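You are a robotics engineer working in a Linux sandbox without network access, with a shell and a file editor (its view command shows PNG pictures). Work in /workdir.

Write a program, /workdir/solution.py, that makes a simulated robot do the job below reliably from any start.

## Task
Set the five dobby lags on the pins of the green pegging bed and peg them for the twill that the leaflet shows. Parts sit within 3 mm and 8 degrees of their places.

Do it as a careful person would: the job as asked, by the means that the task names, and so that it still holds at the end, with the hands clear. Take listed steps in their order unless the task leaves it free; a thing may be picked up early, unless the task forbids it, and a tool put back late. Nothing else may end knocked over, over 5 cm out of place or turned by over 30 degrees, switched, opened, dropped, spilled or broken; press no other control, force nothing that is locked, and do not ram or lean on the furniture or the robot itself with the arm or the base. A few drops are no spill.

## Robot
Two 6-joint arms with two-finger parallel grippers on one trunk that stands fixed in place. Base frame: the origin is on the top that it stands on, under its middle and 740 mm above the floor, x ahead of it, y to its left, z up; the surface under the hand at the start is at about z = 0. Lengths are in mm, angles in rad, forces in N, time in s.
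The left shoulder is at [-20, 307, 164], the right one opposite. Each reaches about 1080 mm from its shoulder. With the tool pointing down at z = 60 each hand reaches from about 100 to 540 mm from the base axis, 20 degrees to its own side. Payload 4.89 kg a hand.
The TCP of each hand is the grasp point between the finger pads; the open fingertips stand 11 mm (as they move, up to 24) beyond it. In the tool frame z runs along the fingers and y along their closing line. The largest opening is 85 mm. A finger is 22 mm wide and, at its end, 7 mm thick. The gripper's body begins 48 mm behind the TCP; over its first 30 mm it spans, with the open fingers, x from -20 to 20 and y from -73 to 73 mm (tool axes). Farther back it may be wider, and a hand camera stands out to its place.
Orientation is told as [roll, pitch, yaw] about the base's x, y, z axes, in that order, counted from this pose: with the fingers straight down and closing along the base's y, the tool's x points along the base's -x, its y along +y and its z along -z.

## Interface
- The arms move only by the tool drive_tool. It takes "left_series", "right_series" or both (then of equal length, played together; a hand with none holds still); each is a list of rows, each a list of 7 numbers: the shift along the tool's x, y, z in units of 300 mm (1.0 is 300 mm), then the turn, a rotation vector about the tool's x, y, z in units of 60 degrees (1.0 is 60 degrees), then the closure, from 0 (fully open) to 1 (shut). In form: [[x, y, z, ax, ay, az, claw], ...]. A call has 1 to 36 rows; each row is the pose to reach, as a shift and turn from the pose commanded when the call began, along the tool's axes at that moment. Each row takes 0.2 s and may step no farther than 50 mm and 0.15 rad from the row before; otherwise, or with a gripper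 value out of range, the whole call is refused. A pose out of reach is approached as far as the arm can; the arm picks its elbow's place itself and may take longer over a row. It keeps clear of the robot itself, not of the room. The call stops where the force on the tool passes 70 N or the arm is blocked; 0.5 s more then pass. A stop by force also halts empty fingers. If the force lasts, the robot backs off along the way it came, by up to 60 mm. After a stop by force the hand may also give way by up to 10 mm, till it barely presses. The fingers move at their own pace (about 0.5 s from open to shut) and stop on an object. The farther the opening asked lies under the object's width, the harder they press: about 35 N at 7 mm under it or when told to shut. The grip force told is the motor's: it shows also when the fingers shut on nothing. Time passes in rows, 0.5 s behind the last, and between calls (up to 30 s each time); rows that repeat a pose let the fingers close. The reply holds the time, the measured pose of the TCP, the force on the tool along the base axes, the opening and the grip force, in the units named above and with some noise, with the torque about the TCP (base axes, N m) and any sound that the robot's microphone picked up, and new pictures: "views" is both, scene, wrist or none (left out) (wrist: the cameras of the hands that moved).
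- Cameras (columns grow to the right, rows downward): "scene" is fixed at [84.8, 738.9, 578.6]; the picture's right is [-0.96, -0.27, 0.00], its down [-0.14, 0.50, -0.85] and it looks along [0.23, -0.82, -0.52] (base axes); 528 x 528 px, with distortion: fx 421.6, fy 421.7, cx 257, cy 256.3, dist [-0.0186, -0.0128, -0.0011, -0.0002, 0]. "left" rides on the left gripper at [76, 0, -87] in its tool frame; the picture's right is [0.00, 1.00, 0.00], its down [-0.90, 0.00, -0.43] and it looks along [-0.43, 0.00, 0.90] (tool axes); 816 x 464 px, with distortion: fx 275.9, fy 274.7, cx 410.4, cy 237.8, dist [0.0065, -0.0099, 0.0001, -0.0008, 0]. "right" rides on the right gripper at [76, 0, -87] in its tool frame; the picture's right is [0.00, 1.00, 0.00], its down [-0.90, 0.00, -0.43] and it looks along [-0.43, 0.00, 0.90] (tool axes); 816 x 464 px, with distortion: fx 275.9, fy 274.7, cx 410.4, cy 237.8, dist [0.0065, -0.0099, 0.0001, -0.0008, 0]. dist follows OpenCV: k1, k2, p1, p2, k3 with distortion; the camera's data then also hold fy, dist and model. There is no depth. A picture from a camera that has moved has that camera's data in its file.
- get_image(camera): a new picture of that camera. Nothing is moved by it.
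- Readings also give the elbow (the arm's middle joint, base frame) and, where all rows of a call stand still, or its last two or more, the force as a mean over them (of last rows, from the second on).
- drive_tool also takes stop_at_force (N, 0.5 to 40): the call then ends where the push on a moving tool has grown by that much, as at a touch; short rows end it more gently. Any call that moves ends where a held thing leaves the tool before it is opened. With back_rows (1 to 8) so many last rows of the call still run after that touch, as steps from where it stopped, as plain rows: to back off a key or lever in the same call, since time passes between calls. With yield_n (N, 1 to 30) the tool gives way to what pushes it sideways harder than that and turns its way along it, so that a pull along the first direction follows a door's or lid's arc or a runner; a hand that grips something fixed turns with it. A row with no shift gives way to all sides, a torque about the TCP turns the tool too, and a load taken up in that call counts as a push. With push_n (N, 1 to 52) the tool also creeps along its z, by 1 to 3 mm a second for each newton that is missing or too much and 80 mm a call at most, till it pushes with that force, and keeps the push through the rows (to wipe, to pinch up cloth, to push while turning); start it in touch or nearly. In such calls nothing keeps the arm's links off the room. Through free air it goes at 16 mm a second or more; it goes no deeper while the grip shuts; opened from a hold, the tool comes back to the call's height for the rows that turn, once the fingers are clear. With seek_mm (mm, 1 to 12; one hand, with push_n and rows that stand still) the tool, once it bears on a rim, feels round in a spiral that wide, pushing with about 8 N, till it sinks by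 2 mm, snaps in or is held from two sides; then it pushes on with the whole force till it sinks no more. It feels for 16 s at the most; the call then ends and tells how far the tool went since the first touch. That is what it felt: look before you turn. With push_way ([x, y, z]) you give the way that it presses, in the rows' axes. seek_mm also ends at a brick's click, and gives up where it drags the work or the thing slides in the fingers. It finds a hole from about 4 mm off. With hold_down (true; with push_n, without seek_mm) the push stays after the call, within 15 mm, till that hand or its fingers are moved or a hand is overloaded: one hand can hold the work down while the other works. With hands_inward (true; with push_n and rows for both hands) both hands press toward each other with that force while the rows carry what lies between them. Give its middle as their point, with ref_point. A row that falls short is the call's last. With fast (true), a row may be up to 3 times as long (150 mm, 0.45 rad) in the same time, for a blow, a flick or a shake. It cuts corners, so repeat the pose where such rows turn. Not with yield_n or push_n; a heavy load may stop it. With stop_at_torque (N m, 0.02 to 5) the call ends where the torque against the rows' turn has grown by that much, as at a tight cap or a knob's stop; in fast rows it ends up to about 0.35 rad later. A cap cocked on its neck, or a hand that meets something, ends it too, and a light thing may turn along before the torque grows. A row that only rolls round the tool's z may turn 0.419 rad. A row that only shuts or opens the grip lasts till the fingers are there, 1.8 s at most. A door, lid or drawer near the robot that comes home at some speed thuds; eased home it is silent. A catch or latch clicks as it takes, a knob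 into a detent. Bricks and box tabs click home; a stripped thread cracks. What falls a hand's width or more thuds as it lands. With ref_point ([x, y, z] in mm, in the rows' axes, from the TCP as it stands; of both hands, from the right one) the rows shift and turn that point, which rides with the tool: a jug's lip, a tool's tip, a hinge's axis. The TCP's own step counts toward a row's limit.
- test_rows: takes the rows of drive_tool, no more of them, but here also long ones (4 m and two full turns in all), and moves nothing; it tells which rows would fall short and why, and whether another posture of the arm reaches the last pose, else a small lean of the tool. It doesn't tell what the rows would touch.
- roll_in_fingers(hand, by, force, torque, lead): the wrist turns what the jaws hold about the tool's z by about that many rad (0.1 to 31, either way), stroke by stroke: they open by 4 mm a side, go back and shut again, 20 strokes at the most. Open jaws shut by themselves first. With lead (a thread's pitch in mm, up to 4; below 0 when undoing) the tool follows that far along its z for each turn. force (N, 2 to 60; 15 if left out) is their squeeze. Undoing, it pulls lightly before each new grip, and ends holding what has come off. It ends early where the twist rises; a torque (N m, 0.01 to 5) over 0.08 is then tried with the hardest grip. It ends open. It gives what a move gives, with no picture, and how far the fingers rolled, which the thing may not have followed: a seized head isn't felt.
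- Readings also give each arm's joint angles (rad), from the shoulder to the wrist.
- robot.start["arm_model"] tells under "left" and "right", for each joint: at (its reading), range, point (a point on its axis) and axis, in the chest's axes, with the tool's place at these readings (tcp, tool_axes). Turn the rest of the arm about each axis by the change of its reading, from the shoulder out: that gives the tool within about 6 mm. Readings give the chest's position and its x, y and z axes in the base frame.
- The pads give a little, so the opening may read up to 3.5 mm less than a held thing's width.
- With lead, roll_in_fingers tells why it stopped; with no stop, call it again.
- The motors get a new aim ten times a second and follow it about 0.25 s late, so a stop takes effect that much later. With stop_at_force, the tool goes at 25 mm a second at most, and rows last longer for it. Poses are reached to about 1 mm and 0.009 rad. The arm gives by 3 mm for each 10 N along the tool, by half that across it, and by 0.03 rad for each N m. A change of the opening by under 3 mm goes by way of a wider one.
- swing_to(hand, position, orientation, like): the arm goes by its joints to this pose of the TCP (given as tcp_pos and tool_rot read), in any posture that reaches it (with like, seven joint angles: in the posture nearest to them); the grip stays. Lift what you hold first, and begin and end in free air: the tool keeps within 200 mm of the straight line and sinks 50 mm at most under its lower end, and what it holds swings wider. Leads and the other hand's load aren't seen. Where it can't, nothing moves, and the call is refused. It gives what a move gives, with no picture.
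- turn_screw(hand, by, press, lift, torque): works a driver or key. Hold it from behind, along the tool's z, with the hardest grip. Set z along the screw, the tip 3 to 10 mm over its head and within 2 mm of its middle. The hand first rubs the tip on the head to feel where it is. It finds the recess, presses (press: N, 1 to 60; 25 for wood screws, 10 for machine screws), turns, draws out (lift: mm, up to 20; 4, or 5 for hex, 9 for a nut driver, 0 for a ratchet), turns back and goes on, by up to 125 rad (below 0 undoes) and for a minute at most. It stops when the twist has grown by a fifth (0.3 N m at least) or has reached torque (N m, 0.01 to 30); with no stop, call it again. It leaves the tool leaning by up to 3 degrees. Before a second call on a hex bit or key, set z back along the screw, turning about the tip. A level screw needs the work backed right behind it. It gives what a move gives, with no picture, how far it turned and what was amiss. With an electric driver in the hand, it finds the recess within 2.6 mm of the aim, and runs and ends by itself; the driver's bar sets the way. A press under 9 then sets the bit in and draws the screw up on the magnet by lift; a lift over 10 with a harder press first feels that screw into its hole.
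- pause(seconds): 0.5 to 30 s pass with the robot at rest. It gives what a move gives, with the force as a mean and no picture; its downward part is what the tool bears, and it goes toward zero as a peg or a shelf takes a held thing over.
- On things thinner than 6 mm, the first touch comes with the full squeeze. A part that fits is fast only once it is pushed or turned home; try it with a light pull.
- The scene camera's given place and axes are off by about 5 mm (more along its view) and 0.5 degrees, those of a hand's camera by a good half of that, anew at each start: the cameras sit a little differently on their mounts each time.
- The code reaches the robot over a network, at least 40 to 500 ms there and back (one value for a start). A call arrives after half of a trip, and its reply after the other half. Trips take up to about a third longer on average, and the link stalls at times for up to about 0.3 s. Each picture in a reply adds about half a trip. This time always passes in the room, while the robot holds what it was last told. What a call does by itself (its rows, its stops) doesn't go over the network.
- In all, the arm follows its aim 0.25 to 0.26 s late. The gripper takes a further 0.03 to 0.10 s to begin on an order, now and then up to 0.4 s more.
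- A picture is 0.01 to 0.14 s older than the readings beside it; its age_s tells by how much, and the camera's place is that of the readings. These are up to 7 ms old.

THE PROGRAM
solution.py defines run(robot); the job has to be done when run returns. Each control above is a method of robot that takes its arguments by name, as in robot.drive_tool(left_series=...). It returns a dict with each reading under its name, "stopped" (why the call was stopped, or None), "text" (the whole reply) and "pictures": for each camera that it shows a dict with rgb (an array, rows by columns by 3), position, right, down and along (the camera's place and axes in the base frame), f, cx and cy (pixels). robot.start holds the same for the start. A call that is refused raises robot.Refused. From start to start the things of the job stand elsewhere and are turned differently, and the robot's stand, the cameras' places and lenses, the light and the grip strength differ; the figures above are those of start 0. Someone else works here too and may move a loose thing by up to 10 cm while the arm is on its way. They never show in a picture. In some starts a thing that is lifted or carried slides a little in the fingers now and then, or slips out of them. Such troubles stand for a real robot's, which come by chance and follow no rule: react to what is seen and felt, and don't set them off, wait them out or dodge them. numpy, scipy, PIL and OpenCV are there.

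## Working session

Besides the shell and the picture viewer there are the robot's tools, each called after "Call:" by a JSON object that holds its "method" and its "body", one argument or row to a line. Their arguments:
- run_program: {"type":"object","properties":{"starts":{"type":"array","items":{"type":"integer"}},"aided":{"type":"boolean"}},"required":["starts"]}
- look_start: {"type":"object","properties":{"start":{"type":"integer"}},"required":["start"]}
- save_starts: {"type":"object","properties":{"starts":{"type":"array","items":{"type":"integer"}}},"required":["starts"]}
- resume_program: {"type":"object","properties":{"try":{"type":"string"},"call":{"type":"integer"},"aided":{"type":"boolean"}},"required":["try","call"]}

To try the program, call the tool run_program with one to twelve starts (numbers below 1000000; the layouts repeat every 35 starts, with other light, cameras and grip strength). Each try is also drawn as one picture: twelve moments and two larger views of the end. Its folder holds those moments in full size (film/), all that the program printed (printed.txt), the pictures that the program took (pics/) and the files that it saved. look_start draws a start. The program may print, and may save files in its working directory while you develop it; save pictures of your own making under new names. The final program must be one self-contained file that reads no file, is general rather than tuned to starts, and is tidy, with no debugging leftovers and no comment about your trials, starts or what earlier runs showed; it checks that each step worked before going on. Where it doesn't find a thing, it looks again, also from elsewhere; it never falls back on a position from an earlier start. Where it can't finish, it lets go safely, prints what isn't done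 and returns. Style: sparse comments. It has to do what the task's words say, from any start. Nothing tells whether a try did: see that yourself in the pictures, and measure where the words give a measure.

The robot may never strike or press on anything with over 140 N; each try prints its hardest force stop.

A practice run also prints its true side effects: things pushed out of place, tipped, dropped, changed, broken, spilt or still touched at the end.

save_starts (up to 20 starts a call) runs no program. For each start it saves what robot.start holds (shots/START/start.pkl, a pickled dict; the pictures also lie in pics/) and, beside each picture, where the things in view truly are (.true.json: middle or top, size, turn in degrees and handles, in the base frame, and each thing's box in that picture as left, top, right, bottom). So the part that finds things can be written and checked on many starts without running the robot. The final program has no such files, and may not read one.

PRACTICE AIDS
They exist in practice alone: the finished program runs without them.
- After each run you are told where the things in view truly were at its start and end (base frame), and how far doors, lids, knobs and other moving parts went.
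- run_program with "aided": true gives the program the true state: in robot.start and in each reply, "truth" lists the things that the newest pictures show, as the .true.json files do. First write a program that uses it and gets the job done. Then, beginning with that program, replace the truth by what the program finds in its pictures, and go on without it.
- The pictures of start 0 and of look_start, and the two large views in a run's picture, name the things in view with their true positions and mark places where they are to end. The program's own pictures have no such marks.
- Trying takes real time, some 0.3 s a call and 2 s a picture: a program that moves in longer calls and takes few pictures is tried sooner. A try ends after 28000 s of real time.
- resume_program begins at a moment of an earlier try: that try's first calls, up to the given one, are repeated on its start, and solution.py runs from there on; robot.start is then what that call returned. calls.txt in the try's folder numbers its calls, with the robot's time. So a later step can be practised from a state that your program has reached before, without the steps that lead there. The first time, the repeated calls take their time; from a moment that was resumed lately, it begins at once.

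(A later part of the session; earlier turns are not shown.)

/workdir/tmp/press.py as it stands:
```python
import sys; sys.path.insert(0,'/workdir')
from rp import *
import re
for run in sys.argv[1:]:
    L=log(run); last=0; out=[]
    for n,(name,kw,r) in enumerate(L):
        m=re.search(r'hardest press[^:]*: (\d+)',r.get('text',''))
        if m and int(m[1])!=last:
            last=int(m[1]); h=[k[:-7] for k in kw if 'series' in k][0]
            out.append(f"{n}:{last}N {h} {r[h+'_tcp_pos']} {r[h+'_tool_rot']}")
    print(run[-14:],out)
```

Call:
{"method": "run_program", "body": {
  "starts": [233,202,203,204,206,207,208,209,178,191,194,228],
  "aided": true
}}

```text
start 233: the program ran to its end; ended at 790 s after 328 calls; force stops 0; side effects: none; picture: runs/021_start233/film.png
truly, at the start (base frame, mm): pegging bed middle [288.0, -58.0, 16.0], turned -89.0 degrees; wooden lag middle [92.0, 211.0, 14.0], turned -25.0 degrees; wooden lag middle [243.0, 240.0, 17.0], turned -97.0 degrees; wooden lag middle [296.0, 233.0, 17.0], turned -97.0 degrees; wooden lag middle [350.0, 226.0, 17.0], turned -97.0 degrees; wooden lag middle [404.0, 219.0, 17.0], turned -97.0 degrees; blue dobby peg middle [421.0, -437.0, 25.0], turned 172.0 degrees; blue dobby peg middle [309.0, -226.0, 16.0], turned 168.0 degrees; blue dobby peg middle [152.0, -132.0, 16.0], turned 148.0 degrees; blue dobby peg middle [258.0, -207.0, 16.0], turned -167.0 degrees; red dobby peg middle [400.0, -495.0, 16.0], turned 16.0 degrees; blue dobby peg middle [371.0, -299.0, 25.0], turned 83.0 degrees; blue dobby peg middle [405.0, -274.0, 25.0], turned -154.0 degrees; blue dobby peg middle [456.0, -197.0, 16.0], turned -7.0 degrees; red dobby peg middle [302.0,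 -452.0, 25.0], turned 38.0 degrees; blue dobby peg middle [496.0, -418.0, 16.0], turned -37.0 degrees
truly, at the end (base frame, mm): pegging bed middle [363.0, -60.0, 16.0], turned -89.0 degrees; wooden lag middle [334.0, -61.0, 24.0], turned -89.0 degrees; wooden lag middle [414.0, -59.0, 24.0], turned -89.0 degrees; wooden lag middle [294.0, -62.0, 24.0], turned -89.0 degrees; wooden lag middle [374.0, -60.0, 24.0], turned -89.0 degrees; wooden lag middle [454.0, -58.0, 24.0], turned -89.0 degrees; blue dobby peg middle [414.0, -74.0, 35.0], turned -127.0 degrees; blue dobby peg middle [334.0, -47.0, 35.0], turned -160.0 degrees; blue dobby peg middle [293.0, -20.0, 35.0], turned 149.0 degrees; blue dobby peg middle [374.0, -46.0, 35.0], turned -151.0 degrees; red dobby peg middle [415.0, -129.0, 35.0], turned 77.0 degrees; blue dobby peg middle [374.0, -74.0, 35.0], turned 114.0 degrees; blue dobby peg middle [455.0, -99.0, 35.0], turned -137.0 degrees; blue dobby peg middle [452.0, 13.0, 35.0], turned 167.0 degrees; blue dobby peg middle [333.0, -19.0, 35.0], turned 24.0 degrees; red dobby peg middle [336.0, -131.0, 35.0], turned 102.0 degrees
297 OUT [3.8 2.7 0.00]
The lags are set and pegged.

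start 202: the program ran to its end; ended at 751 s after 332 calls; force stops 0; side effects: none; picture: runs/021_start202/film.png
truly, at the start (base frame, mm): pegging bed middle [318.0, 49.0, 16.0], turned 0.0 degrees; wooden lag middle [57.0, 186.0, 8.0], turned -101.0 degrees; wooden lag middle [261.0, 330.0, 17.0], turned -90.0 degrees; wooden lag middle [315.0, 330.0, 17.0], turned -90.0 degrees; wooden lag middle [365.0, 364.0, 17.0], turned 95.0 degrees; wooden lag middle [585.0, 374.0, 8.0], turned 76.0 degrees; blue dobby peg middle [223.0, -366.0, 16.0], turned -179.0 degrees; blue dobby peg middle [456.0, -266.0, 16.0], turned -152.0 degrees; blue dobby peg middle [335.0, -139.0, 25.0], turned 60.0 degrees; blue dobby peg middle [410.0, -274.0, 25.0], turned 99.0 degrees; red dobby peg middle [503.0, -275.0, 16.0], turned -57.0 degrees; blue dobby peg middle [415.0, -406.0, 6.0], turned 157.0 degrees; blue dobby peg middle [389.0, -105.0, 16.0], turned 145.0 degrees; blue dobby peg middle [365.0, -320.0, 25.0], turned 42.0 degrees; red dobby peg middle [240.0, -164.0, 25.0], turned 85.0 degrees; blue dobby peg middle [217.0, -328.0, 11.0], turned 119.0 degrees
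truly, at the end (base frame, mm): pegging bed middle [318.0, 49.0, 16.0], turned 0.0 degrees; wooden lag middle [318.0, 20.0, 24.0], turned -180.0 degrees; wooden lag middle [317.0, -21.0, 24.0], turned 180.0 degrees; wooden lag middle [318.0, 140.0, 24.0], turned 180.0 degrees; wooden lag middle [318.0, 60.0, 24.0], turned 0.0 degrees; wooden lag middle [318.0, 99.0, 24.0], turned 0.0 degrees; blue dobby peg middle [360.0, 140.0, 35.0], turned -134.0 degrees; blue dobby peg middle [304.0, 60.0, 35.0], turned -153.0 degrees; blue dobby peg middle [275.0, -21.0, 35.0], turned 74.0 degrees; blue dobby peg middle [248.0, -20.0, 35.0], turned 90.0 degrees; red dobby peg middle [389.0, 99.0, 35.0], turned -16.0 degrees; blue dobby peg middle [332.0, 99.0, 35.0], turned 57.0 degrees; blue dobby peg middle [361.0, 99.0, 35.0], turned -104.0 degrees; blue dobby peg middle [275.0, 19.0, 35.0], turned 132.0 degrees; blue dobby peg middle [304.0, 20.0, 35.0], turned 87.0 degrees; red dobby peg middle [388.0, 19.0, 35.0], turned 101.0 degrees
The lags are set and pegged.

start 203: the program ran to its end; ended at 4157 s after 1972 calls; force stops 1, the hardest at 70 N; side effects: none; picture: runs/021_start203/film.png
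truly, at the start (base frame, mm): pegging bed middle [345.0, -98.0, 16.0], turned -90.0 degrees; wooden lag middle [150.0, 210.0, 13.0], turned 42.0 degrees; wooden lag middle [289.0, 230.0, 17.0], turned -97.0 degrees; wooden lag middle [197.0, 70.0, 17.0], turned 5.0 degrees; wooden lag middle [366.0, 215.0, 17.0], turned -88.0 degrees; wooden lag middle [598.0, 264.0, 8.0], turned 74.0 degrees; blue dobby peg middle [371.0, -508.0, 16.0], turned 147.0 degrees; blue dobby peg middle [212.0, -247.0, 16.0], turned 54.0 degrees; blue dobby peg middle [489.0, -100.0, 16.0], turned 135.0 degrees; blue dobby peg middle [193.0, -193.0, 16.0], turned -4.0 degrees; red dobby peg middle [312.0, -408.0, 25.0], turned 147.0 degrees; blue dobby peg middle [232.0, -471.0, 16.0], turned -176.0 degrees; blue dobby peg middle [515.0, -328.0, 16.0], turned 109.0 degrees; blue dobby peg middle [213.0, -293.0, 16.0], turned 129.0 degrees; blue dobby peg middle [198.0, -463.0, 16.0], turned -34.0 degrees; red dobby peg middle [466.0, -516.0, 16.0], turned 96.0 degrees
truly, at the end (base frame, mm): pegging bed middle [349.0, -153.0, 16.0], turned -90.0 degrees; wooden lag middle [361.0, -154.0, 24.0], turned 90.0 degrees; wooden lag middle [441.0, -152.0, 24.0], turned 90.0 degrees; wooden lag middle [280.0, -154.0, 24.0], turned -90.0 degrees; wooden lag middle [401.0, -153.0, 24.0], turned 90.0 degrees; wooden lag middle [321.0, -153.0, 24.0], turned -89.0 degrees; blue dobby peg middle [321.0, -139.0, 35.0], turned 97.0 degrees; blue dobby peg middle [441.0, -82.0, 35.0], turned 86.0 degrees; blue dobby peg middle [401.0, -196.0, 35.0], turned -164.0 degrees; blue dobby peg middle [441.0, -194.0, 35.0], turned -15.0 degrees; red dobby peg middle [401.0, -224.0, 35.0], turned 133.0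 degrees; blue dobby peg middle [401.0, -167.0, 35.0], turned -160.0 degrees; blue dobby peg middle [320.0, -111.0, 35.0], turned 140.0 degrees; blue dobby peg middle [280.0, -168.0, 35.0], turned -45.0 degrees; blue dobby peg middle [361.0, -168.0, 35.0], turned 56.0 degrees; red dobby peg middle [321.0, -223.0, 35.0], turned 75.0 degrees
75 TROUBLE the bed was not found again None
109 TROUBLE the bed was not found again None
211 TROUBLE lag 5 does not sit None
249 TROUBLE lag 3 does not sit None
260 TROUBLE it slipped from the fingers stopped in row 6 (right hand): the held thing left the tool;
284 TROUBLE the bed was not found again None
353 TROUBLE lag 3 does not sit None
441 TROUBLE lag 4 does not sit None
469 TROUBLE lag 4 does not sit None
493 TROUBLE lag 4 does not sit None
511 TROUBLE the bed was not found again None
561 TROUBLE lag 4 does not sit None
587 TROUBLE it slipped from the fingers None
621 TROUBLE lag 4 does not sit None
654 TROUBLE lag 4 does not sit None
678 TROUBLE lag 2 does not sit None
709 TROUBLE lag 2 does not sit None
743 TROUBLE lag 2 does not sit None
776 TROUBLE lag 2 does not sit None
811 TROUBLE lag 2 does not sit None
844 TROUBLE lag 2 does not sit None
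877 TROUBLE lag 2 does not sit None
909 TROUBLE lag 2 does not sit None
941 TROUBLE lag 2 does not sit None
975 TROUBLE lag 2 does not sit None
1007 TROUBLE lag 2 does not sit None
1086 TROUBLE lag 4 does not sit None
1120 TROUBLE lag 4 does not sit None
1145 TROUBLE lag 4 does not sit None
1489 TROUBLE lag 1 does not sit None
1534 TROUBLE lag 1 does not sit None
1577 TROUBLE lag 2 does not sit None
1589 TROUBLE the fingers did not shut on it None
1603 TROUBLE it slipped from the fingers stopped in row 7 (right hand): the held thing left the tool
1631 TROUBLE lag 5 does not sit None
1659 TROUBLE lag 2 does not sit None
1685 TROUBLE lag 2 does not sit None
1721 TROUBLE lag 2 does not sit None
1748 TROUBLE lag 5 does not sit None
1775 TROUBLE lag 2 does not sit None
1801 TROUBLE lag 2 does not sit None
1836 TROUBLE lag 2 does not sit None
1873 TROUBLE lag 2 does not sit None
1903 TROUBLE lag 2 does not sit None
1940 TROUBLE lag 5 does not sit None
1965 TROUBLE lag 5 does not sit None
Stopped: not every part could be found, set and checked
Not done: lag 5

start 204: the program ran to its end; ended at 681 s after 314 calls; force stops 0; side effects: none; picture: runs/021_start204/film.png
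truly, at the start (base frame, mm): pegging bed middle [396.0, -110.0, 16.0], turned 179.0 degrees; wooden lag middle [122.0, 157.0, 8.0], turned -92.0 degrees; wooden lag middle [288.0, 234.0, 17.0], turned -92.0 degrees; wooden lag middle [361.0, 130.0, 17.0], turned 90.0 degrees; wooden lag middle [401.0, 179.0, 17.0], turned -87.0 degrees; wooden lag middle [531.0, 228.0, 14.0], turned -164.0 degrees; blue dobby peg middle [229.0, -293.0, 16.0], turned 118.0 degrees; blue dobby peg middle [211.0, -120.0, 16.0], turned -58.0 degrees; red dobby peg middle [543.0, -401.0, 16.0], turned 116.0 degrees; blue dobby peg middle [367.0, -429.0, 25.0], turned 43.0 degrees; blue dobby peg middle [437.0, -339.0, 25.0], turned 38.0 degrees; blue dobby peg middle [320.0, -531.0, 16.0], turned 164.0 degrees; blue dobby peg middle [530.0, -460.0, 16.0], turned -14.0 degrees; red dobby peg middle [493.0, -531.0, 16.0], turned 66.0 degrees; blue dobby peg middle [511.0, -425.0, 16.0], turned -121.0 degrees; peg plan leaflet middle [642.0, -109.0, 133.0], turned -90.0 degrees
truly, at the end (base frame, mm): pegging bed middle [396.0, -110.0, 16.0], turned 179.0 degrees; wooden lag middle [396.0, -161.0, 24.0], turned 180.0 degrees; wooden lag middle [396.0, -201.0, 24.0], turned 180.0 degrees; wooden lag middle [397.0, -41.0, 24.0], turned -1.0 degrees; wooden lag middle [396.0, -121.0, 24.0], turned 179.0 degrees; wooden lag middle [397.0, -81.0, 24.0], turned 180.0 degrees; blue dobby peg middle [467.0, -42.0, 35.0], turned 22.0 degrees; blue dobby peg middle [439.0, -42.0, 35.0], turned 107.0 degrees; blue dobby peg middle [382.0, -121.0, 35.0], turned -74.0 degrees; blue dobby peg middle [411.0, -81.0, 35.0], turned -30.0 degrees; red dobby peg middle [327.0, -80.0, 35.0], turned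 160.0 degrees; blue dobby peg middle [354.0, -161.0, 35.0], turned 87.0 degrees; blue dobby peg middle [354.0, -201.0, 35.0], turned 67.0 degrees; blue dobby peg middle [410.0, -121.0, 35.0], turned -62.0 degrees; blue dobby peg middle [383.0, -161.0, 35.0], turned -15.0 degrees; red dobby peg middle [326.0, -161.0, 35.0], turned 125.0 degrees
The lags are set and pegged.

start 206: the program ran to its end; ended at 707 s after 335 calls; force stops 0; side effects: none; picture: runs/021_start206/film.png
truly, at the start (base frame, mm): pegging bed middle [379.0, 3.0, 16.0], turned -103.0 degrees; wooden lag middle [151.0, 279.0, 13.0], turned -144.0 degrees; wooden lag middle [301.0, 303.0, 17.0], turned -90.0 degrees; wooden lag middle [355.0, 304.0, 17.0], turned -90.0 degrees; wooden lag middle [409.0, 304.0, 17.0], turned -90.0 degrees; wooden lag middle [463.0, 305.0, 17.0], turned -90.0 degrees; blue dobby peg middle [368.0, -370.0, 25.0], turned 28.0 degrees; blue dobby peg middle [566.0, -307.0, 16.0], turned -48.0 degrees; blue dobby peg middle [170.0, -82.0, 16.0], turned -81.0 degrees; blue dobby peg middle [174.0, -204.0, 16.0], turned 6.0 degrees; red dobby peg middle [186.0, -325.0, 16.0], turned -123.0 degrees; blue dobby peg middle [490.0, -174.0, 16.0], turned -157.0 degrees; blue dobby peg middle [324.0, -435.0, 16.0], turned 110.0 degrees; blue dobby peg middle [529.0, -320.0, 16.0], turned -141.0 degrees; blue dobby peg middle [398.0, -182.0, 16.0], turned -89.0 degrees; red dobby peg middle [565.0, -261.0, 16.0], turned -173.0 degrees
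truly, at the end (base frame, mm): pegging bed middle [379.0, 3.0, 16.0], turned -103.0 degrees; wooden lag middle [428.0, -9.0, 24.0], turned -103.0 degrees; wooden lag middle [389.0, 0.0, 24.0], turned -103.0 degrees; wooden lag middle [312.0, 18.0, 24.0], turned -103.0 degrees; wooden lag middle [467.0, -18.0, 24.0], turned -103.0 degrees; wooden lag middle [350.0, 9.0, 24.0], turned -103.0 degrees; blue dobby peg middle [419.0, -50.0, 35.0], turned 75.0 degrees; blue dobby peg middle [359.0, 51.0, 35.0], turned 0.0 degrees; blue dobby peg middle [353.0, 23.0, 35.0], turned -93.0 degrees; blue dobby peg middle [482.0, 50.0, 35.0], turned 54.0 degrees; red dobby peg middle [335.0, -59.0, 35.0], turned -90.0 degrees; blue dobby peg middle [425.0, -22.0, 35.0], turned -141.0 degrees; blue dobby peg middle [327.0, 85.0, 35.0], turned -174.0 degrees; blue dobby peg middle [392.0, 14.0, 35.0], turned -109.0 degrees; blue dobby peg middle [457.0, -59.0, 35.0], turned -72.0 degrees; red dobby peg middle [412.0, -77.0, 35.0], turned -138.0 degrees
The lags are set and pegged.

start 207: the program ran to its end; ended at 642 s after 324 calls; force stops 0; side effects: none; picture: runs/021_start207/film.png
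truly, at the start (base frame, mm): pegging bed middle [295.0, 40.0, 16.0], turned -90.0 degrees; wooden lag middle [230.0, 342.0, 17.0], turned -87.0 degrees; wooden lag middle [19.0, 189.0, 8.0], turned 125.0 degrees; wooden lag middle [329.0, 343.0, 17.0], turned -88.0 degrees; wooden lag middle [383.0, 345.0, 17.0], turned -88.0 degrees; wooden lag middle [491.0, 402.0, 14.0], turned 64.0 degrees; blue dobby peg middle [511.0, -234.0, 16.0], turned -2.0 degrees; blue dobby peg middle [438.0, -140.0, 16.0], turned 23.0 degrees; blue dobby peg middle [198.0, -316.0, 25.0], turned 36.0 degrees; red dobby peg middle [507.0, -293.0, 16.0], turned -165.0 degrees; blue dobby peg middle [162.0, -38.0, 16.0], turned -23.0 degrees; blue dobby peg middle [137.0, -221.0, 16.0], turned -79.0 degrees; blue dobby peg middle [456.0, -173.0, 16.0], turned -68.0 degrees; blue dobby peg middle [311.0, -297.0, 25.0], turned -177.0 degrees; red dobby peg middle [473.0, -335.0, 16.0], turned -159.0 degrees; blue dobby peg middle [196.0, -196.0, 25.0], turned -64.0 degrees
truly, at the end (base frame, mm): pegging bed middle [295.0, 40.0, 16.0], turned -90.0 degrees; wooden lag middle [226.0, 41.0, 24.0], turned -90.0 degrees; wooden lag middle [266.0, 41.0, 24.0], turned 90.0 degrees; wooden lag middle [386.0, 41.0, 24.0], turned -90.0 degrees; wooden lag middle [305.0, 40.0, 24.0], turned -90.0 degrees; wooden lag middle [345.0, 40.0, 24.0], turned 90.0 degrees; blue dobby peg middle [226.0, 111.0, 35.0], turned 28.0 degrees; blue dobby peg middle [386.0, 111.0, 35.0], turned -47.0 degrees; blue dobby peg middle [305.0, 53.0, 35.0], turned 52.0 degrees; blue dobby peg middle [305.0, 25.0, 35.0], turned 67.0 degrees; red dobby peg middle [345.0, -29.0, 35.0], turned -120.0 degrees; blue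 dobby peg middle [266.0, 55.0, 35.0], turned -22.0 degrees; blue dobby peg middle [226.0, 82.0, 35.0], turned -49.0 degrees; blue dobby peg middle [265.0, 83.0, 35.0], turned -22.0 degrees; blue dobby peg middle [387.0, -1.0, 35.0], turned -131.0 degrees; red dobby peg middle [266.0, -29.0, 35.0], turned -114.0 degrees
The lags are set and pegged.

start 208: the program ran to its end; ended at 790 s after 346 calls; force stops 0; side effects: none; picture: runs/021_start208/film.png
truly, at the start (base frame, mm): pegging bed middle [359.0, -94.0, 16.0], turned -91.0 degrees; wooden lag middle [181.0, 220.0, 14.0], turned 139.0 degrees; wooden lag middle [142.0, -68.0, 8.0], turned -89.0 degrees; wooden lag middle [358.0, 184.0, 17.0], turned -89.0 degrees; wooden lag middle [615.0, 274.0, 8.0], turned 96.0 degrees; wooden lag middle [466.0, 185.0, 17.0], turned -89.0 degrees; blue dobby peg middle [506.0, -230.0, 16.0], turned -152.0 degrees; blue dobby peg middle [182.0, -200.0, 16.0], turned -171.0 degrees; blue dobby peg middle [545.0, -404.0, 16.0], turned -165.0 degrees; blue dobby peg middle [402.0, -290.0, 16.0], turned -60.0 degrees; red dobby peg middle [370.0, -276.0, 16.0], turned -163.0 degrees; blue dobby peg middle [499.0, -402.0, 16.0], turned 57.0 degrees; blue dobby peg middle [213.0, -124.0, 16.0], turned -95.0 degrees; blue dobby peg middle [498.0, -334.0, 16.0], turned -98.0 degrees; blue dobby peg middle [337.0, -307.0, 25.0], turned -116.0 degrees; blue dobby peg middle [529.0, -514.0, 16.0], turned 104.0 degrees
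truly, at the end (base frame, mm): pegging bed middle [359.0, -94.0, 16.0], turned -91.0 degrees; wooden lag middle [450.0, -96.0, 24.0], turned 89.0 degrees; wooden lag middle [330.0, -93.0, 24.0], turned -91.0 degrees; wooden lag middle [370.0, -94.0, 24.0], turned -91.0 degrees; wooden lag middle [410.0, -95.0, 24.0], turned 89.0 degrees; wooden lag middle [290.0, -94.0, 24.0], turned -91.0 degrees; blue dobby peg middle [449.0, -138.0, 35.0], turned -138.0 degrees; blue dobby peg middle [451.0, -27.0, 35.0], turned -142.0 degrees; blue dobby peg middle [330.0, -79.0, 35.0], turned -122.0 degrees; blue dobby peg middle [370.0, -108.0, 35.0], turned -31.0 degrees; red dobby peg middle [328.0, -163.0, 35.0], turned -150.0 degrees; blue dobby peg middle [369.0, -80.0, 35.0], turned 100.0 degrees; blue dobby peg middle [291.0, -52.0, 34.0], turned -96.0 degrees; blue dobby peg middle [409.0, -109.0, 35.0], turned -54.0 degrees; blue dobby peg middle [408.0, -137.0, 35.0], turned -87.0 degrees; red dobby peg middle [408.0, -165.0, 35.0], turned -154.0 degrees
89 TROUBLE the fingers did not shut on it None
The lags are set and pegged.

start 209: the program ran to its end; ended at 682 s after 337 calls; force stops 0; side effects: none; picture: runs/021_start209/film.png
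truly, at the start (base frame, mm): pegging bed middle [298.0, 170.0, 16.0], turned -1.0 degrees; wooden lag middle [215.0, 478.0, 15.0], turned 99.0 degrees; wooden lag middle [306.0, 443.0, 17.0], turned -93.0 degrees; wooden lag middle [360.0, 439.0, 17.0], turned -93.0 degrees; wooden lag middle [413.0, 436.0, 17.0], turned -93.0 degrees; wooden lag middle [461.0, 483.0, 17.0], turned -94.0 degrees; blue dobby peg middle [497.0, 179.0, 16.0], turned 61.0 degrees; blue dobby peg middle [365.0, -44.0, 25.0], turned -101.0 degrees; blue dobby peg middle [200.0, 30.0, 16.0], turned -134.0 degrees; blue dobby peg middle [483.0, -4.0, 16.0], turned -77.0 degrees; red dobby peg middle [490.0, -260.0, 16.0], turned -145.0 degrees; blue dobby peg middle [333.0, 35.0, 16.0], turned -62.0 degrees; blue dobby peg middle [212.0, -197.0, 16.0], turned 61.0 degrees; blue dobby peg middle [480.0, -190.0, 16.0], turned -158.0 degrees; blue dobby peg middle [492.0, -44.0, 16.0], turned 178.0 degrees; red dobby peg middle [251.0, -234.0, 25.0], turned -40.0 degrees
truly, at the end (base frame, mm): pegging bed middle [298.0, 170.0, 16.0], turned -1.0 degrees; wooden lag middle [299.0, 222.0, 24.0], turned -1.0 degrees; wooden lag middle [299.0, 182.0, 24.0], turned 179.0 degrees; wooden lag middle [300.0, 261.0, 24.0], turned 179.0 degrees; wooden lag middle [296.0, 101.0, 24.0], turned 179.0 degrees; wooden lag middle [298.0, 141.0, 24.0], turned 179.0 degrees; blue dobby peg middle [341.0, 221.0, 35.0], turned 61.0 degrees; blue dobby peg middle [226.0, 103.0, 35.0], turned -103.0 degrees; blue dobby peg middle [256.0, 142.0, 35.0], turned -89.0 degrees; blue dobby peg middle [313.0, 182.0, 35.0], turned -63.0 degrees; red dobby peg middle [368.0, 220.0, 35.0], turned -133.0 degrees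; blue dobby peg middle [284.0, 142.0, 35.0], turned -48.0 degrees; blue dobby peg middle [313.0, 221.0, 35.0], turned 105.0 degrees; blue dobby peg middle [342.0, 260.0, 35.0], turned -109.0 degrees; blue dobby peg middle [285.0, 182.0, 35.0], turned -167.0 degrees; red dobby peg middle [368.0, 140.0, 35.0], turned -12.0 degrees
The lags are set and pegged.

start 178: the program ran to its end; ended at 778 s after 349 calls; force stops 0; side effects: none; picture: runs/021_start178/film.png
truly, at the start (base frame, mm): pegging bed middle [253.0, -84.0, 16.0], turned -1.0 degrees; wooden lag middle [163.0, 172.0, 8.0], turned -97.0 degrees; wooden lag middle [265.0, 208.0, 17.0], turned -93.0 degrees; wooden lag middle [370.0, 203.0, 17.0], turned -93.0 degrees; wooden lag middle [424.0, 200.0, 17.0], turned -93.0 degrees; wooden lag middle [480.0, 253.0, 17.0], turned 84.0 degrees; blue dobby peg middle [323.0, -435.0, 25.0], turned 174.0 degrees; blue dobby peg middle [387.0, -268.0, 16.0], turned 125.0 degrees; blue dobby peg middle [358.0, -224.0, 16.0], turned -65.0 degrees; blue dobby peg middle [183.0, -311.0, 16.0], turned 92.0 degrees; red dobby peg middle [309.0, -272.0, 16.0], turned -89.0 degrees; blue dobby peg middle [223.0, -436.0, 16.0], turned 0.0 degrees; blue dobby peg middle [505.0, -163.0, 16.0], turned -118.0 degrees; blue dobby peg middle [485.0, -214.0, 16.0], turned 83.0 degrees; blue dobby peg middle [438.0, -377.0, 15.0], turned -89.0 degrees; red dobby peg middle [492.0, -56.0, 16.0], turned -104.0 degrees
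truly, at the end (base frame, mm): pegging bed middle [253.0, -84.0, 16.0], turned -1.0 degrees; wooden lag middle [253.0, -114.0, 24.0], turned 179.0 degrees; wooden lag middle [254.0, -73.0, 24.0], turned 179.0 degrees; wooden lag middle [254.0, 7.0, 24.0], turned 179.0 degrees; wooden lag middle [253.0, -153.0, 24.0], turned 179.0 degrees; wooden lag middle [254.0, -34.0, 24.0], turned -1.0 degrees; red dobby peg middle [323.0, -115.0, 35.0], turned -60.0 degrees; blue dobby peg middle [268.0, -35.0, 35.0], turned 0.0 degrees; blue dobby peg middle [296.0, -35.0, 35.0], turned -88.0 degrees; blue dobby peg middle [296.0, 7.0, 35.0], turned 111.0 degrees; blue dobby peg middle [240.0, -73.0, 34.0], turned -76.0 degrees; red dobby peg middle [324.0, -35.0, 35.0], turned -90.0 degrees; blue dobby peg middle [268.0, -74.0, 34.0], turned -155.0 degrees; peg rack middle [376.0, -402.0, 12.0], turned -90.0 degrees
73 TROUBLE it slipped from the fingers stopped in row 7 (left hand): the held thing left the tool; t
The lags are set and pegged.

start 191: the program ran to its end; ended at 670 s after 330 calls; force stops 0; side effects: none; picture: runs/021_start191/film.png
truly, at the start (base frame, mm): pegging bed middle [226.0, -67.0, 16.0], turned -142.0 degrees; wooden lag middle [177.0, 208.0, 14.0], turned -47.0 degrees; wooden lag middle [311.0, 230.0, 17.0], turned -90.0 degrees; wooden lag middle [365.0, 230.0, 17.0], turned -90.0 degrees; wooden lag middle [419.0, 230.0, 17.0], turned -90.0 degrees; wooden lag middle [473.0, 230.0, 17.0], turned -90.0 degrees; blue dobby peg middle [246.0, -423.0, 25.0], turned -173.0 degrees; blue dobby peg middle [288.0, -454.0, 16.0], turned -117.0 degrees; blue dobby peg middle [511.0, -354.0, 16.0], turned -179.0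 degrees; blue dobby peg middle [190.0, -392.0, 16.0], turned -90.0 degrees; red dobby peg middle [550.0, -307.0, 16.0], turned 17.0 degrees; blue dobby peg middle [515.0, -465.0, 16.0], turned -77.0 degrees; blue dobby peg middle [417.0, -269.0, 25.0], turned 25.0 degrees; blue dobby peg middle [490.0, 9.0, 16.0], turned 47.0 degrees; blue dobby peg middle [333.0, -265.0, 25.0], turned -165.0 degrees; red dobby peg middle [562.0, -357.0, 16.0], turned 57.0 degrees
truly, at the end (base frame, mm): pegging bed middle [226.0, -67.0, 16.0], turned -142.0 degrees; wooden lag middle [233.0, -75.0, 24.0], turned -142.0 degrees; wooden lag middle [281.0, -139.0, 24.0], turned -142.0 degrees; wooden lag middle [184.0, -12.0, 24.0], turned -142.0 degrees; wooden lag middle [208.0, -44.0, 24.0], turned -142.0 degrees; wooden lag middle [256.0, -107.0, 24.0], turned -142.0 degrees; blue dobby peg middle [245.0, -116.0, 35.0], turned -34.0 degrees; blue dobby peg middle [244.0, -67.0, 35.0], turned -127.0 degrees; red dobby peg middle [201.0, -150.0, 35.0], turned 55.0 degrees; blue dobby peg middle [221.0, -84.0, 35.0], turned -40.0 degrees; red dobby peg middle [153.0, -86.0, 35.0], turned 97.0 degrees
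239 TROUBLE the left hand did not get to its goal None
The lags are set and pegged.

start 194: the program ran to its end; ended at 904 s after 416 calls; force stops 0; side effects: none; picture: runs/021_start194/film.png
truly, at the start (base frame, mm): pegging bed middle [312.0, -84.0, 16.0], turned 0.0 degrees; wooden lag middle [251.0, 175.0, 17.0], turned -88.0 degrees; wooden lag middle [103.0, 202.0, 8.0], turned 96.0 degrees; wooden lag middle [358.0, 180.0, 17.0], turned -88.0 degrees; wooden lag middle [417.0, 251.0, 17.0], turned 91.0 degrees; wooden lag middle [479.0, 119.0, 17.0], turned -94.0 degrees; blue dobby peg middle [372.0, -455.0, 15.0], turned -74.0 degrees; blue dobby peg middle [183.0, -305.0, 16.0], turned -81.0 degrees; blue dobby peg middle [426.0, -407.0, 15.0], turned 34.0 degrees; blue dobby peg middle [462.0, -479.0, 11.0], turned 14.0 degrees; red dobby peg middle [257.0, -505.0, 16.0], turned 178.0 degrees; blue dobby peg middle [536.0, -371.0, 16.0], turned -88.0 degrees; blue dobby peg middle [146.0, -359.0, 6.0], turned 93.0 degrees; blue dobby peg middle [425.0, -526.0, 16.0], turned 38.0 degrees; blue dobby peg middle [372.0, -545.0, 16.0], turned 56.0 degrees; red dobby peg middle [195.0, -405.0, 16.0], turned 156.0 degrees
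truly, at the end (base frame, mm): pegging bed middle [312.0, -84.0, 16.0], turned 0.0 degrees; wooden lag middle [312.0, -73.0, 24.0], turned -180.0 degrees; wooden lag middle [313.0, -113.0, 24.0], turned 0.0 degrees; wooden lag middle [312.0, -153.0, 24.0], turned -180.0 degrees; wooden lag middle [311.0, -34.0, 24.0], turned 0.0 degrees; wooden lag middle [311.0, 7.0, 24.0], turned -179.0 degrees; blue dobby peg middle [325.0, -34.0, 35.0], turned -57.0 degrees; blue dobby peg middle [353.0, 8.0, 35.0], turned -51.0 degrees; blue dobby peg middle [240.0, 6.0, 35.0], turned -165.0 degrees; blue dobby peg middle [298.0, -73.0, 35.0], turned -14.0 degrees; red dobby peg middle [381.0, -33.0, 35.0], turned -97.0 degrees; blue dobby peg middle [326.0, -72.0, 35.0], turned -43.0 degrees; blue dobby peg middle [353.0, -34.0, 35.0], turned -44.0 degrees; blue dobby peg middle [242.0, -153.0, 35.0], turned 82.0 degrees; blue dobby peg middle [271.0, -112.0, 35.0], turned 102.0 degrees; red dobby peg middle [383.0, -112.0, 35.0], turned -161.0 degrees
360 OUT [6.8 5.5 0.00]
The lags are set and pegged.

start 228: the program ran to its end; ended at 900 s after 364 calls; force stops 0; side effects: none; picture: runs/021_start228/film.png
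truly, at the start (base frame, mm): pegging bed middle [374.0, -97.0, 16.0], turned -96.0 degrees; wooden lag middle [124.0, -40.0, 8.0], turned -81.0 degrees; wooden lag middle [212.0, 220.0, 16.0], turned 9.0 degrees; wooden lag middle [366.0, 182.0, 17.0], turned -89.0 degrees; wooden lag middle [420.0, 183.0, 17.0], turned -89.0 degrees; wooden lag middle [480.0, 274.0, 17.0], turned -92.0 degrees; blue dobby peg middle [520.0, -334.0, 6.0], turned 109.0 degrees; blue dobby peg middle [227.0, -331.0, 16.0], turned 35.0 degrees; blue dobby peg middle [496.0, -517.0, 16.0], turned -25.0 degrees; blue dobby peg middle [197.0, -90.0, 16.0], turned 7.0 degrees; red dobby peg middle [202.0, -442.0, 16.0], turned -162.0 degrees; blue dobby peg middle [377.0, -300.0, 11.0], turned -169.0 degrees; blue dobby peg middle [477.0, -453.0, 25.0], turned -79.0 degrees; blue dobby peg middle [514.0, -363.0, 16.0], turned 2.0 degrees; blue dobby peg middle [246.0, -403.0, 25.0], turned -1.0 degrees; red dobby peg middle [456.0, -275.0, 16.0], turned -70.0 degrees
truly, at the end (base frame, mm): pegging bed middle [374.0, -97.0, 16.0], turned -96.0 degrees; wooden lag middle [424.0, -102.0, 24.0], turned -96.0 degrees; wooden lag middle [464.0, -107.0, 24.0], turned -96.0 degrees; wooden lag middle [305.0, -90.0, 24.0], turned -96.0 degrees; wooden lag middle [384.0, -98.0, 24.0], turned -96.0 degrees; wooden lag middle [344.0, -94.0, 24.0], turned -96.0 degrees; blue dobby peg middle [346.0, -80.0, 35.0], turned 30.0 degrees; blue dobby peg middle [472.0, -38.0, 35.0], turned 75.0 degrees; blue dobby peg middle [385.0, -84.0, 35.0], turned 29.0 degrees; blue dobby peg middle [309.0, -49.0, 35.0], turned -2.0 degrees; red dobby peg middle [336.0, -163.0, 35.0], turned -112.0 degrees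; blue dobby peg middle [349.0, -52.0, 35.0], turned -51.0 degrees; blue dobby peg middle [419.0, -144.0, 35.0], turned -40.0 degrees; blue dobby peg middle [459.0, -149.0, 35.0], turned 26.0 degrees; blue dobby peg middle [312.0, -21.0, 35.0], turned 23.0 degrees; red dobby peg middle [416.0, -172.0, 35.0], turned -63.0 degrees
The lags are set and pegged.
```

```bash
cd /workdir; python3 tmp/press.py runs/021* | cut -c1-200; awk '$1<=290' runs/021_start203/debug.txt | grep -v pitch | cut -c1-150
```

```text
s/021_start178 []
s/021_start191 []
s/021_start194 []
s/021_start202 []
s/021_start203 []
s/021_start204 []
s/021_start206 []
s/021_start207 []
s/021_start208 []
s/021_start209 []
s/021_start228 []
s/021_start233 []
30 calibration 0.68 <348.5 -98.9 0.0 tilt 0 yaw -89.8>
31 found 17 <368.6 -399.8 24.0 tilt 0 yaw 90.0> <342.8 174.7 0.0 tilt 0 yaw 87.9>
33 inspect wood <195.6 69.9 25.1 tilt 6 yaw 4.8> 0.92
33 take left 0.14 42 24 <194.2 69.8 38.8 tilt 174 yaw -175.2> lag 1
34   hover 0.95 [-0.6 -0.19 -0.07]
38   down -0.42 [-0.40 0.40 0.10] [-1.0 -1.0 0.5 -0.01 -0.28 -0.10]
39   shut 24.00 [-0.7 0.20 0.8]
40   load 24.00 [0.00 0.00 0.00] TRUE [0.02 -0.5 -0.6] tilt 4
41   load 24.00 [0.00 0.00 0.00] TRUE [0.50 0.21 -0.7] tilt 1
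41   bed 0.79 [0.00 -0.6 0.00 0.00 0.00 0.37]
43   near [0.28 0.43 -0.22 -0.11 -0.01 0.05]
44   in lag 1 0.44 [0.08 0.8 0.32] [0.5 2.4 5.4] None
47   check lag 1 TRUE [-1.2 -0.02 0.00] tilt 0
47   sits [-0.35 -0.6 1.3 -0.00 0.8 0.00] [0.9 0.8 0.9]
49 inspect wood <365.9 215.2 25.9 tilt 1 yaw 92.4> 0.92
49 take left 0.12 42 24 <365.9 215.0 39.7 tilt 179 yaw -87.6> lag 3
50   hover 0.93 [-0.6 -0.40 -0.06]
52   down 0.20 [0.40 -0.5 -0.7] [-1.0 0.47 -0.19 0.00 -0.00 -0.01]
53   shut 24.10 [-0.6 -0.5 0.40]
54   load 24.10 [0.00 0.00 -0.00] TRUE [0.26 0.21 -0.8] tilt 0
55   load 24.10 [-1.7 -4.3 -0.00] TRUE [0.13 -0.05 -5.4] tilt 1
56   bed 0.35 [-1.5 -0.5 0.00 0.00 0.00 1.1]
58   bed again 0.24 [-2.9 0.37 0.00 0.00 0.00 0.8]
61   bed again 0.56 [1.3 1.4 0.00 0.00 0.00 0.03]
62   load 24.10 [0.00 0.00 -0.00] TRUE [1.4 0.16 -0.9] tilt 1
65   near [0.01 0.16 -0.5 0.06 0.04 0.28]
66   in lag 3 0.42 [0.16 0.21 11.4] [-0.40 -0.10 1.1] stopped in row 6 (left hand): the force on the tool changed by as much as was asked; the command
68   load 24.10 [-0.6 2.5 0.01] TRUE [1.2 -0.29 -1.2] tilt 5
69   bed 0.39 [-1.3 -2.6 0.00 0.00 0.00 -0.5]
71   bed again 0.23 [0.9 -3.0 0.00 0.00 0.00 -0.6]
71   bed again 0.15 [58.2 41.4 0.00 0.00 0.00 -0.46]
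73   bed again 0.36 [-2.0 -5.3 0.00 0.00 0.00 0.25]
73   bed again 0.25 [54.1 28.1 0.00 0.00 0.00 0.21]
75   bed again 0.23 [0.8 -3.3 0.00 0.00 0.00 -0.6]
75   bed again 0.15 [58.2 40.4 0.00 0.00 0.00 -0.5]
75 TROUBLE the bed was not found again None
76 aside <442.7 248.5 41.5 tilt 179 yaw 150.0>
88 inspect wood <440.5 249.1 25.4 tilt 1 yaw 150.6> 0.91
88 take left 0.11 42 24 <440.7 249.0 39.2 tilt 179 yaw -29.4> lag 3
89   hover 0.91 [-0.9 0.21 0.44]
90   down 0.05 [0.5 0.00 0.8] [-0.7 -0.38 -0.04 -0.23 -0.12 0.06]
91   shut 23.90 [0.20 -0.6 -0.40]
92   load 23.90 [0.00 0.00 -0.00] TRUE [-0.8 0.19 -2.1] tilt 0
93   load 23.90 [0.00 0.00 -0.00] TRUE [-0.40 0.32 -1.5] tilt 1
93   bed 0.40 [-2.5 -1.7 0.00 0.00 0.00 0.7]
95   bed again 0.25 [-5.5 -1.9 0.00 0.00 0.00 1.5]
95   bed again 0.22 [1.3 31.3 0.00 0.00 0.00 0.39]
98   bed again 0.57 [0.23 0.11 0.00 0.00 0.00 -0.07]
99   load 23.90 [0.00 0.00 -0.00] TRUE [-0.26 0.18 -1.8] tilt 1
100   near [0.36 -0.43 -0.46 -0.06 0.23 -0.02]
101   in lag 3 0.42 [-0.33 1.2 10.3] [1.0 0.6 1.0] stopped in row 6 (left hand): the force on the tool changed by as much as was asked; the commanded 
103   load 23.90 [0.00 0.00 0.00] TRUE [-1.1 -0.40 -1.5] tilt 4
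103   bed 0.38 [-1.1 -3.0 0.00 0.00 0.00 -0.47]
105   bed again 0.23 [0.43 -3.1 0.00 0.00 0.00 -0.46]
105   bed again 0.15 [58.2 41.0 0.00 0.00 0.00 -0.40]
107   bed again 0.27 [-0.29 -5.0 0.00 0.00 0.00 -0.40]
107   bed again 0.17 [48.8 28.5 0.00 0.00 0.00 0.18]
109   bed again 0.26 [-0.25 -4.9 0.00 0.00 0.00 -0.44]
109   bed again 0.17 [48.0 29.1 0.00 0.00 0.00 0.49]
109 TROUBLE the bed was not found again None
110 aside <440.2 249.7 39.4 tilt 180 yaw 120.0>
121 inspect wood <288.5 229.6 25.5 tilt 1 yaw 82.9> 0.94
121 take left 0.16 42 24 <288.5 229.9 39.3 tilt 179 yaw 82.9> lag 3
122   hover 0.94 [0.6 -0.21 0.31]
125   down 1.16 [-0.20 0.8 -0.7] [-0.05 -0.32 -1.2 -0.00 0.32 -0.07]
126   shut 24.20 [0.10 -0.10 0.30]
127   load 24.20 [-0.00 0.00 0.00] TRUE [0.6 0.6 -0.9] tilt 0
128   load 24.20 [-0.00 0.00 0.00] TRUE [1.6 0.03 -0.7] tilt 1
128   bed 0.38 [-0.6 -3.7 0.00 0.00 0.00 -1.0]
130   bed again 0.23 [0.48 -3.3 0.00 0.00 0.00 -0.5]
130   bed again 0.16 [58.1 40.6 0.00 0.00 0.00 -0.06]
132   bed again 0.54 [0.06 -0.03 0.00 0.00 0.00 -0.02]
133   load 24.20 [0.00 0.00 0.00] TRUE [0.8 0.09 -0.5] tilt 1
135   near [0.33 0.10 0.16 0.11 0.08 -0.04]
136   in lag 3 0.41 [-0.10 0.8 9.0] [-0.20 3.0 1.7] stopped in row 6 (left hand): the force on the tool changed by as much as was asked; the commanded
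138   load 24.20 [1.8 2.2 -0.01] TRUE [1.8 -0.40 0.05] tilt 4
139   bed 0.38 [-1.3 -2.7 0.00 0.00 0.00 -0.42]
141   bed again 0.23 [0.7 -3.2 0.00 0.00 0.00 -0.5]
141   bed again 0.16 [58.1 41.7 0.00 0.00 0.00 -0.40]
143   bed again 0.28 [-0.08 -4.9 0.00 0.00 0.00 -0.39]
143   bed again 0.17 [54.1 28.7 0.00 0.00 0.00 0.22]
145   bed again 0.42 [-3.8 -4.4 0.00 0.00 0.00 0.6]
145   bed again 0.61 [51.5 -3.7 0.00 0.00 0.00 0.7]
147   load 24.20 [0.00 0.00 -0.00] TRUE [-0.30 -0.17 -2.2] tilt 3
151   near [-0.45 0.10 -0.5 0.11 0.15 -0.05]
152   in lag 5 0.60 [-0.40 -0.05 16.3] [1.8 -0.10 2.3] stopped in row 4 (left hand): the force on the tool changed by as much as was asked; the comman
153   seek [0.30 -2.4 10.1] [-0.5 -0.40 1.4] stopped in row 3 (left hand): it sank and bears again, or is held from two sides; the commanded pose is n
155   load 24.20 [-0.00 0.00 -0.00] TRUE [-0.35 -0.12 -1.9] tilt 1
155   bed 0.57 [3.2 0.14 0.00 0.00 0.00 -1.7]
157   bed again 0.34 [5.0 0.7 0.00 0.00 0.00 -1.2]
159   bed again 0.71 [3.7 3.6 0.00 0.00 0.00 -0.48]
160   load 24.20 [0.00 0.00 0.00] TRUE [-1.0 0.04 -4.4] tilt 1
163   near [-0.21 0.32 -0.5 -0.12 0.09 -0.12]
164   in lag 3 0.56 [0.32 0.09 19.4] [-0.30 -1.2 1.3] stopped in row 3 (left hand): the force on the tool changed by as much as was asked; the command
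165 aside <340.8 98.5 38.4 tilt 180 yaw 120.0>
173 inspect wood <340.4 100.1 25.5 tilt 1 yaw 120.1> 0.91
173 take left 0.08 42 24 <340.4 99.9 39.3 tilt 179 yaw -59.9> lag 3
174   hover 0.91 [-0.9 -0.21 0.23]
178   down -0.32 [0.40 0.20 -0.40] [-0.37 0.5 0.33 -0.11 0.11 0.04]
179   shut 24.20 [-0.5 -0.7 0.5]
180   load 24.20 [0.00 0.00 0.00] TRUE [-0.34 0.29 -0.5] tilt 0
181   load 24.20 [0.00 0.00 0.00] TRUE [-0.46 -0.00 -0.03] tilt 1
181   bed 0.60 [-3.0 -1.9 0.00 0.00 0.00 0.7]
183   bed again 0.33 [-4.4 -1.2 0.00 0.00 0.00 0.9]
183   bed again 0.15 [-11.1 31.2 0.00 0.00 0.00 0.16]
185   bed again 0.43 [-2.7 0.44 0.00 0.00 0.00 0.47]
185   bed again 0.43 [-2.8 0.44 0.00 0.00 0.00 0.48]
187   bed again 0.69 [0.43 0.15 0.00 0.00 0.00 -0.16]
188   load 24.20 [0.00 0.00 -0.00] TRUE [-0.41 0.33 -0.43] tilt 1
192   near [0.6 0.28 0.17 0.12 -0.22 -0.28]
193   in lag 3 0.56 [0.7 1.1 14.5] [0.00 1.4 0.7] stopped in row 4 (left hand): the force on the tool changed by as much as was asked; the commanded p
195   load 24.20 [0.00 0.00 -0.00] TRUE [0.03 -0.40 -0.7] tilt 1
195   bed 0.59 [-1.3 -2.7 0.00 0.00 0.00 -0.6]
197   bed again 0.33 [0.9 -3.2 0.00 0.00 0.00 -0.6]
197   bed again 0.19 [-1.9 40.6 0.00 0.00 0.00 0.13]
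199   bed again 0.47 [-0.11 -5.1 0.00 0.00 0.00 -0.5]
199   bed again 0.47 [-0.09 -5.1 0.00 0.00 0.00 -0.5]
202   bed again 0.66 [-1.5 0.6 0.00 0.00 0.00 0.34]
203   load 24.20 [-0.00 0.00 -0.00] TRUE [-0.6 -0.43 -0.13] tilt 1
204   near [0.31 -0.45 0.6 0.17 -0.05 0.15]
205   in lag 5 0.56 [-0.44 0.39 13.7] [0.5 1.0 -0.20] stopped in row 5 (left hand): the force on the tool changed by as much as was asked; the command
206   seek [-1.6 1.1 0.5] [0.30 0.40 0.8] stopped in row 3 (left hand): it sank and bears again, or is held from two sides; the commanded pose is now 
209   check lag 5 TRUE [-0.8 -1.4 0.00] tilt 0
209   sits [0.28 -2.0 1.3 0.00 0.48 0.00] [0.9 0.9 0.9]
211   sits [-0.32 -1.8 0.9 0.00 1.0 0.00] [0.9 0.8 0.9]
211   closer False
211 TROUBLE lag 5 does not sit None
217 inspect wood <440.3 -153.1 32.4 tilt 1 yaw 90.6> 0.93
217 take right 0.39 42 24 <440.3 -153.3 46.2 tilt 179 yaw -89.4> lag 5
219   hover 0.91 [-0.6 -0.6 0.35]
223   down -0.83 [0.40 -0.20 0.10] [0.6 0.29 0.8 -0.00 -0.02 -0.24]
224   shut 24.00 [-0.20 -0.6 0.9]
225   load 24.00 [0.00 0.00 0.00] TRUE [-0.5 0.20 -0.32] tilt 0
226   load 24.00 [0.00 0.00 -0.00] TRUE [-0.20 0.10 -0.32] tilt 1
226   bed 0.58 [-3.4 -4.5 0.00 0.00 0.00 0.9]
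228   bed again 0.34 [-4.1 -3.7 0.00 0.00 0.00 0.6]
228   bed again 0.34 [-4.4 -3.7 0.00 0.00 0.00 0.6]
230   bed again 0.60 [-2.0 -6.0 0.00 0.00 0.00 -0.21]
231   load 24.00 [0.00 -0.00 0.00] TRUE [0.14 0.24 -1.1] tilt 1
232   near [-0.46 -0.22 0.48 0.00 -0.15 -0.17]
233   in lag 4 0.19 [1.8 0.06 13.4] [1.6 -1.2 -2.3] stopped in row 5 (right hand): the force on the tool changed by as much as was asked; the commande
235   load 24.00 [0.00 0.00 0.00] TRUE [-0.50 -0.31 0.08] tilt 2
235   bed 0.60 [-1.2 2.5 0.00 0.00 0.00 0.9]
237   bed again 0.35 [-2.1 2.8 0.00 0.00 0.00 0.7]
239   bed again 0.64 [0.6 6.3 0.00 0.00 0.00 0.17]
240   load 24.00 [0.00 0.00 -0.00] TRUE [-0.12 -0.10 -2.4] tilt 2
242   near [0.02 0.39 -0.42 0.00 -0.04 -0.04]
243   in lag 3 0.20 [-0.21 0.9 10.1] [-1.8 -0.20 -0.40] stopped in row 6 (right hand): the force on the tool changed by as much as was asked; the comm
244   seek [-1.8 0.33 2.1] [-1.4 -0.6 2.0] stopped in row 3 (right hand): it sank and bears again, or is held from two sides; the commanded pose is no
247   check lag 3 TRUE [-1.2 -1.8 0.00] tilt 0
247   sits [-1.0 -1.9 1.3 0.00 -1.3 0.00] [0.9 0.9 0.8]
249   sits [-0.14 -2.1 1.9 0.00 -1.3 0.00] [0.9 0.9 0.8]
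249   closer False
249 TROUBLE lag 3 does not sit None
255 inspect wood <360.3 -153.0 32.5 tilt 1 yaw 90.0> 0.92
255 take right 0.08 42 24 <360.3 -152.7 46.3 tilt 179 yaw 90.0> lag 3
256   hover 0.92 [0.8 -0.29 0.40]
258   down -0.91 [0.7 0.7 0.20] [0.8 -1.1 0.9 0.12 0.09 -0.04]
259   shut 24.00 [3.4 0.8 0.5]
260 TROUBLE it slipped from the fingers stopped in row 6 (right hand): the held thing left the tool; the commanded pose is now the measured one
268 inspect wood <360.1 -153.2 32.8 tilt 2 yaw 90.4> 0.92
268 take right 0.08 42 24 <360.1 -152.8 46.6 tilt 178 yaw 90.4> lag 3
269   hover 0.92 [1.0 -0.49 0.13]
273   down 0.67 [-0.40 -0.10 0.7] [-0.10 0.5 -0.7 0.11 0.11 -0.10]
274   shut 23.70 [-0.40 0.10 0.10]
275   load 23.70 [0.00 0.00 0.00] TRUE [1.7 -0.6 -1.2] tilt 0
276   load 23.70 [-0.00 0.00 -0.00] TRUE [0.6 0.05 -0.13] tilt 2
276   bed 0.55 [2.1 -3.1 0.00 0.00 0.00 -1.0]
278   bed again 0.34 [3.9 -2.3 0.00 0.00 0.00 -1.1]
278   bed again 0.34 [3.9 -2.3 0.00 0.00 0.00 -1.1]
281   bed again 0.48 [-2.5 -5.8 0.00 0.00 0.00 0.45]
281   bed again 0.22 [-0.12 27.2 0.00 0.00 0.00 -1.3]
284   bed again 0.47 [2.2 -0.6 0.00 0.00 0.00 -0.6]
284   bed again 0.18 [9.3 31.9 0.00 0.00 0.00 -1.0]
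284 TROUBLE the bed was not found again None
286 aside <340.1 100.0 39.9 tilt 180 yaw 150.0>
```

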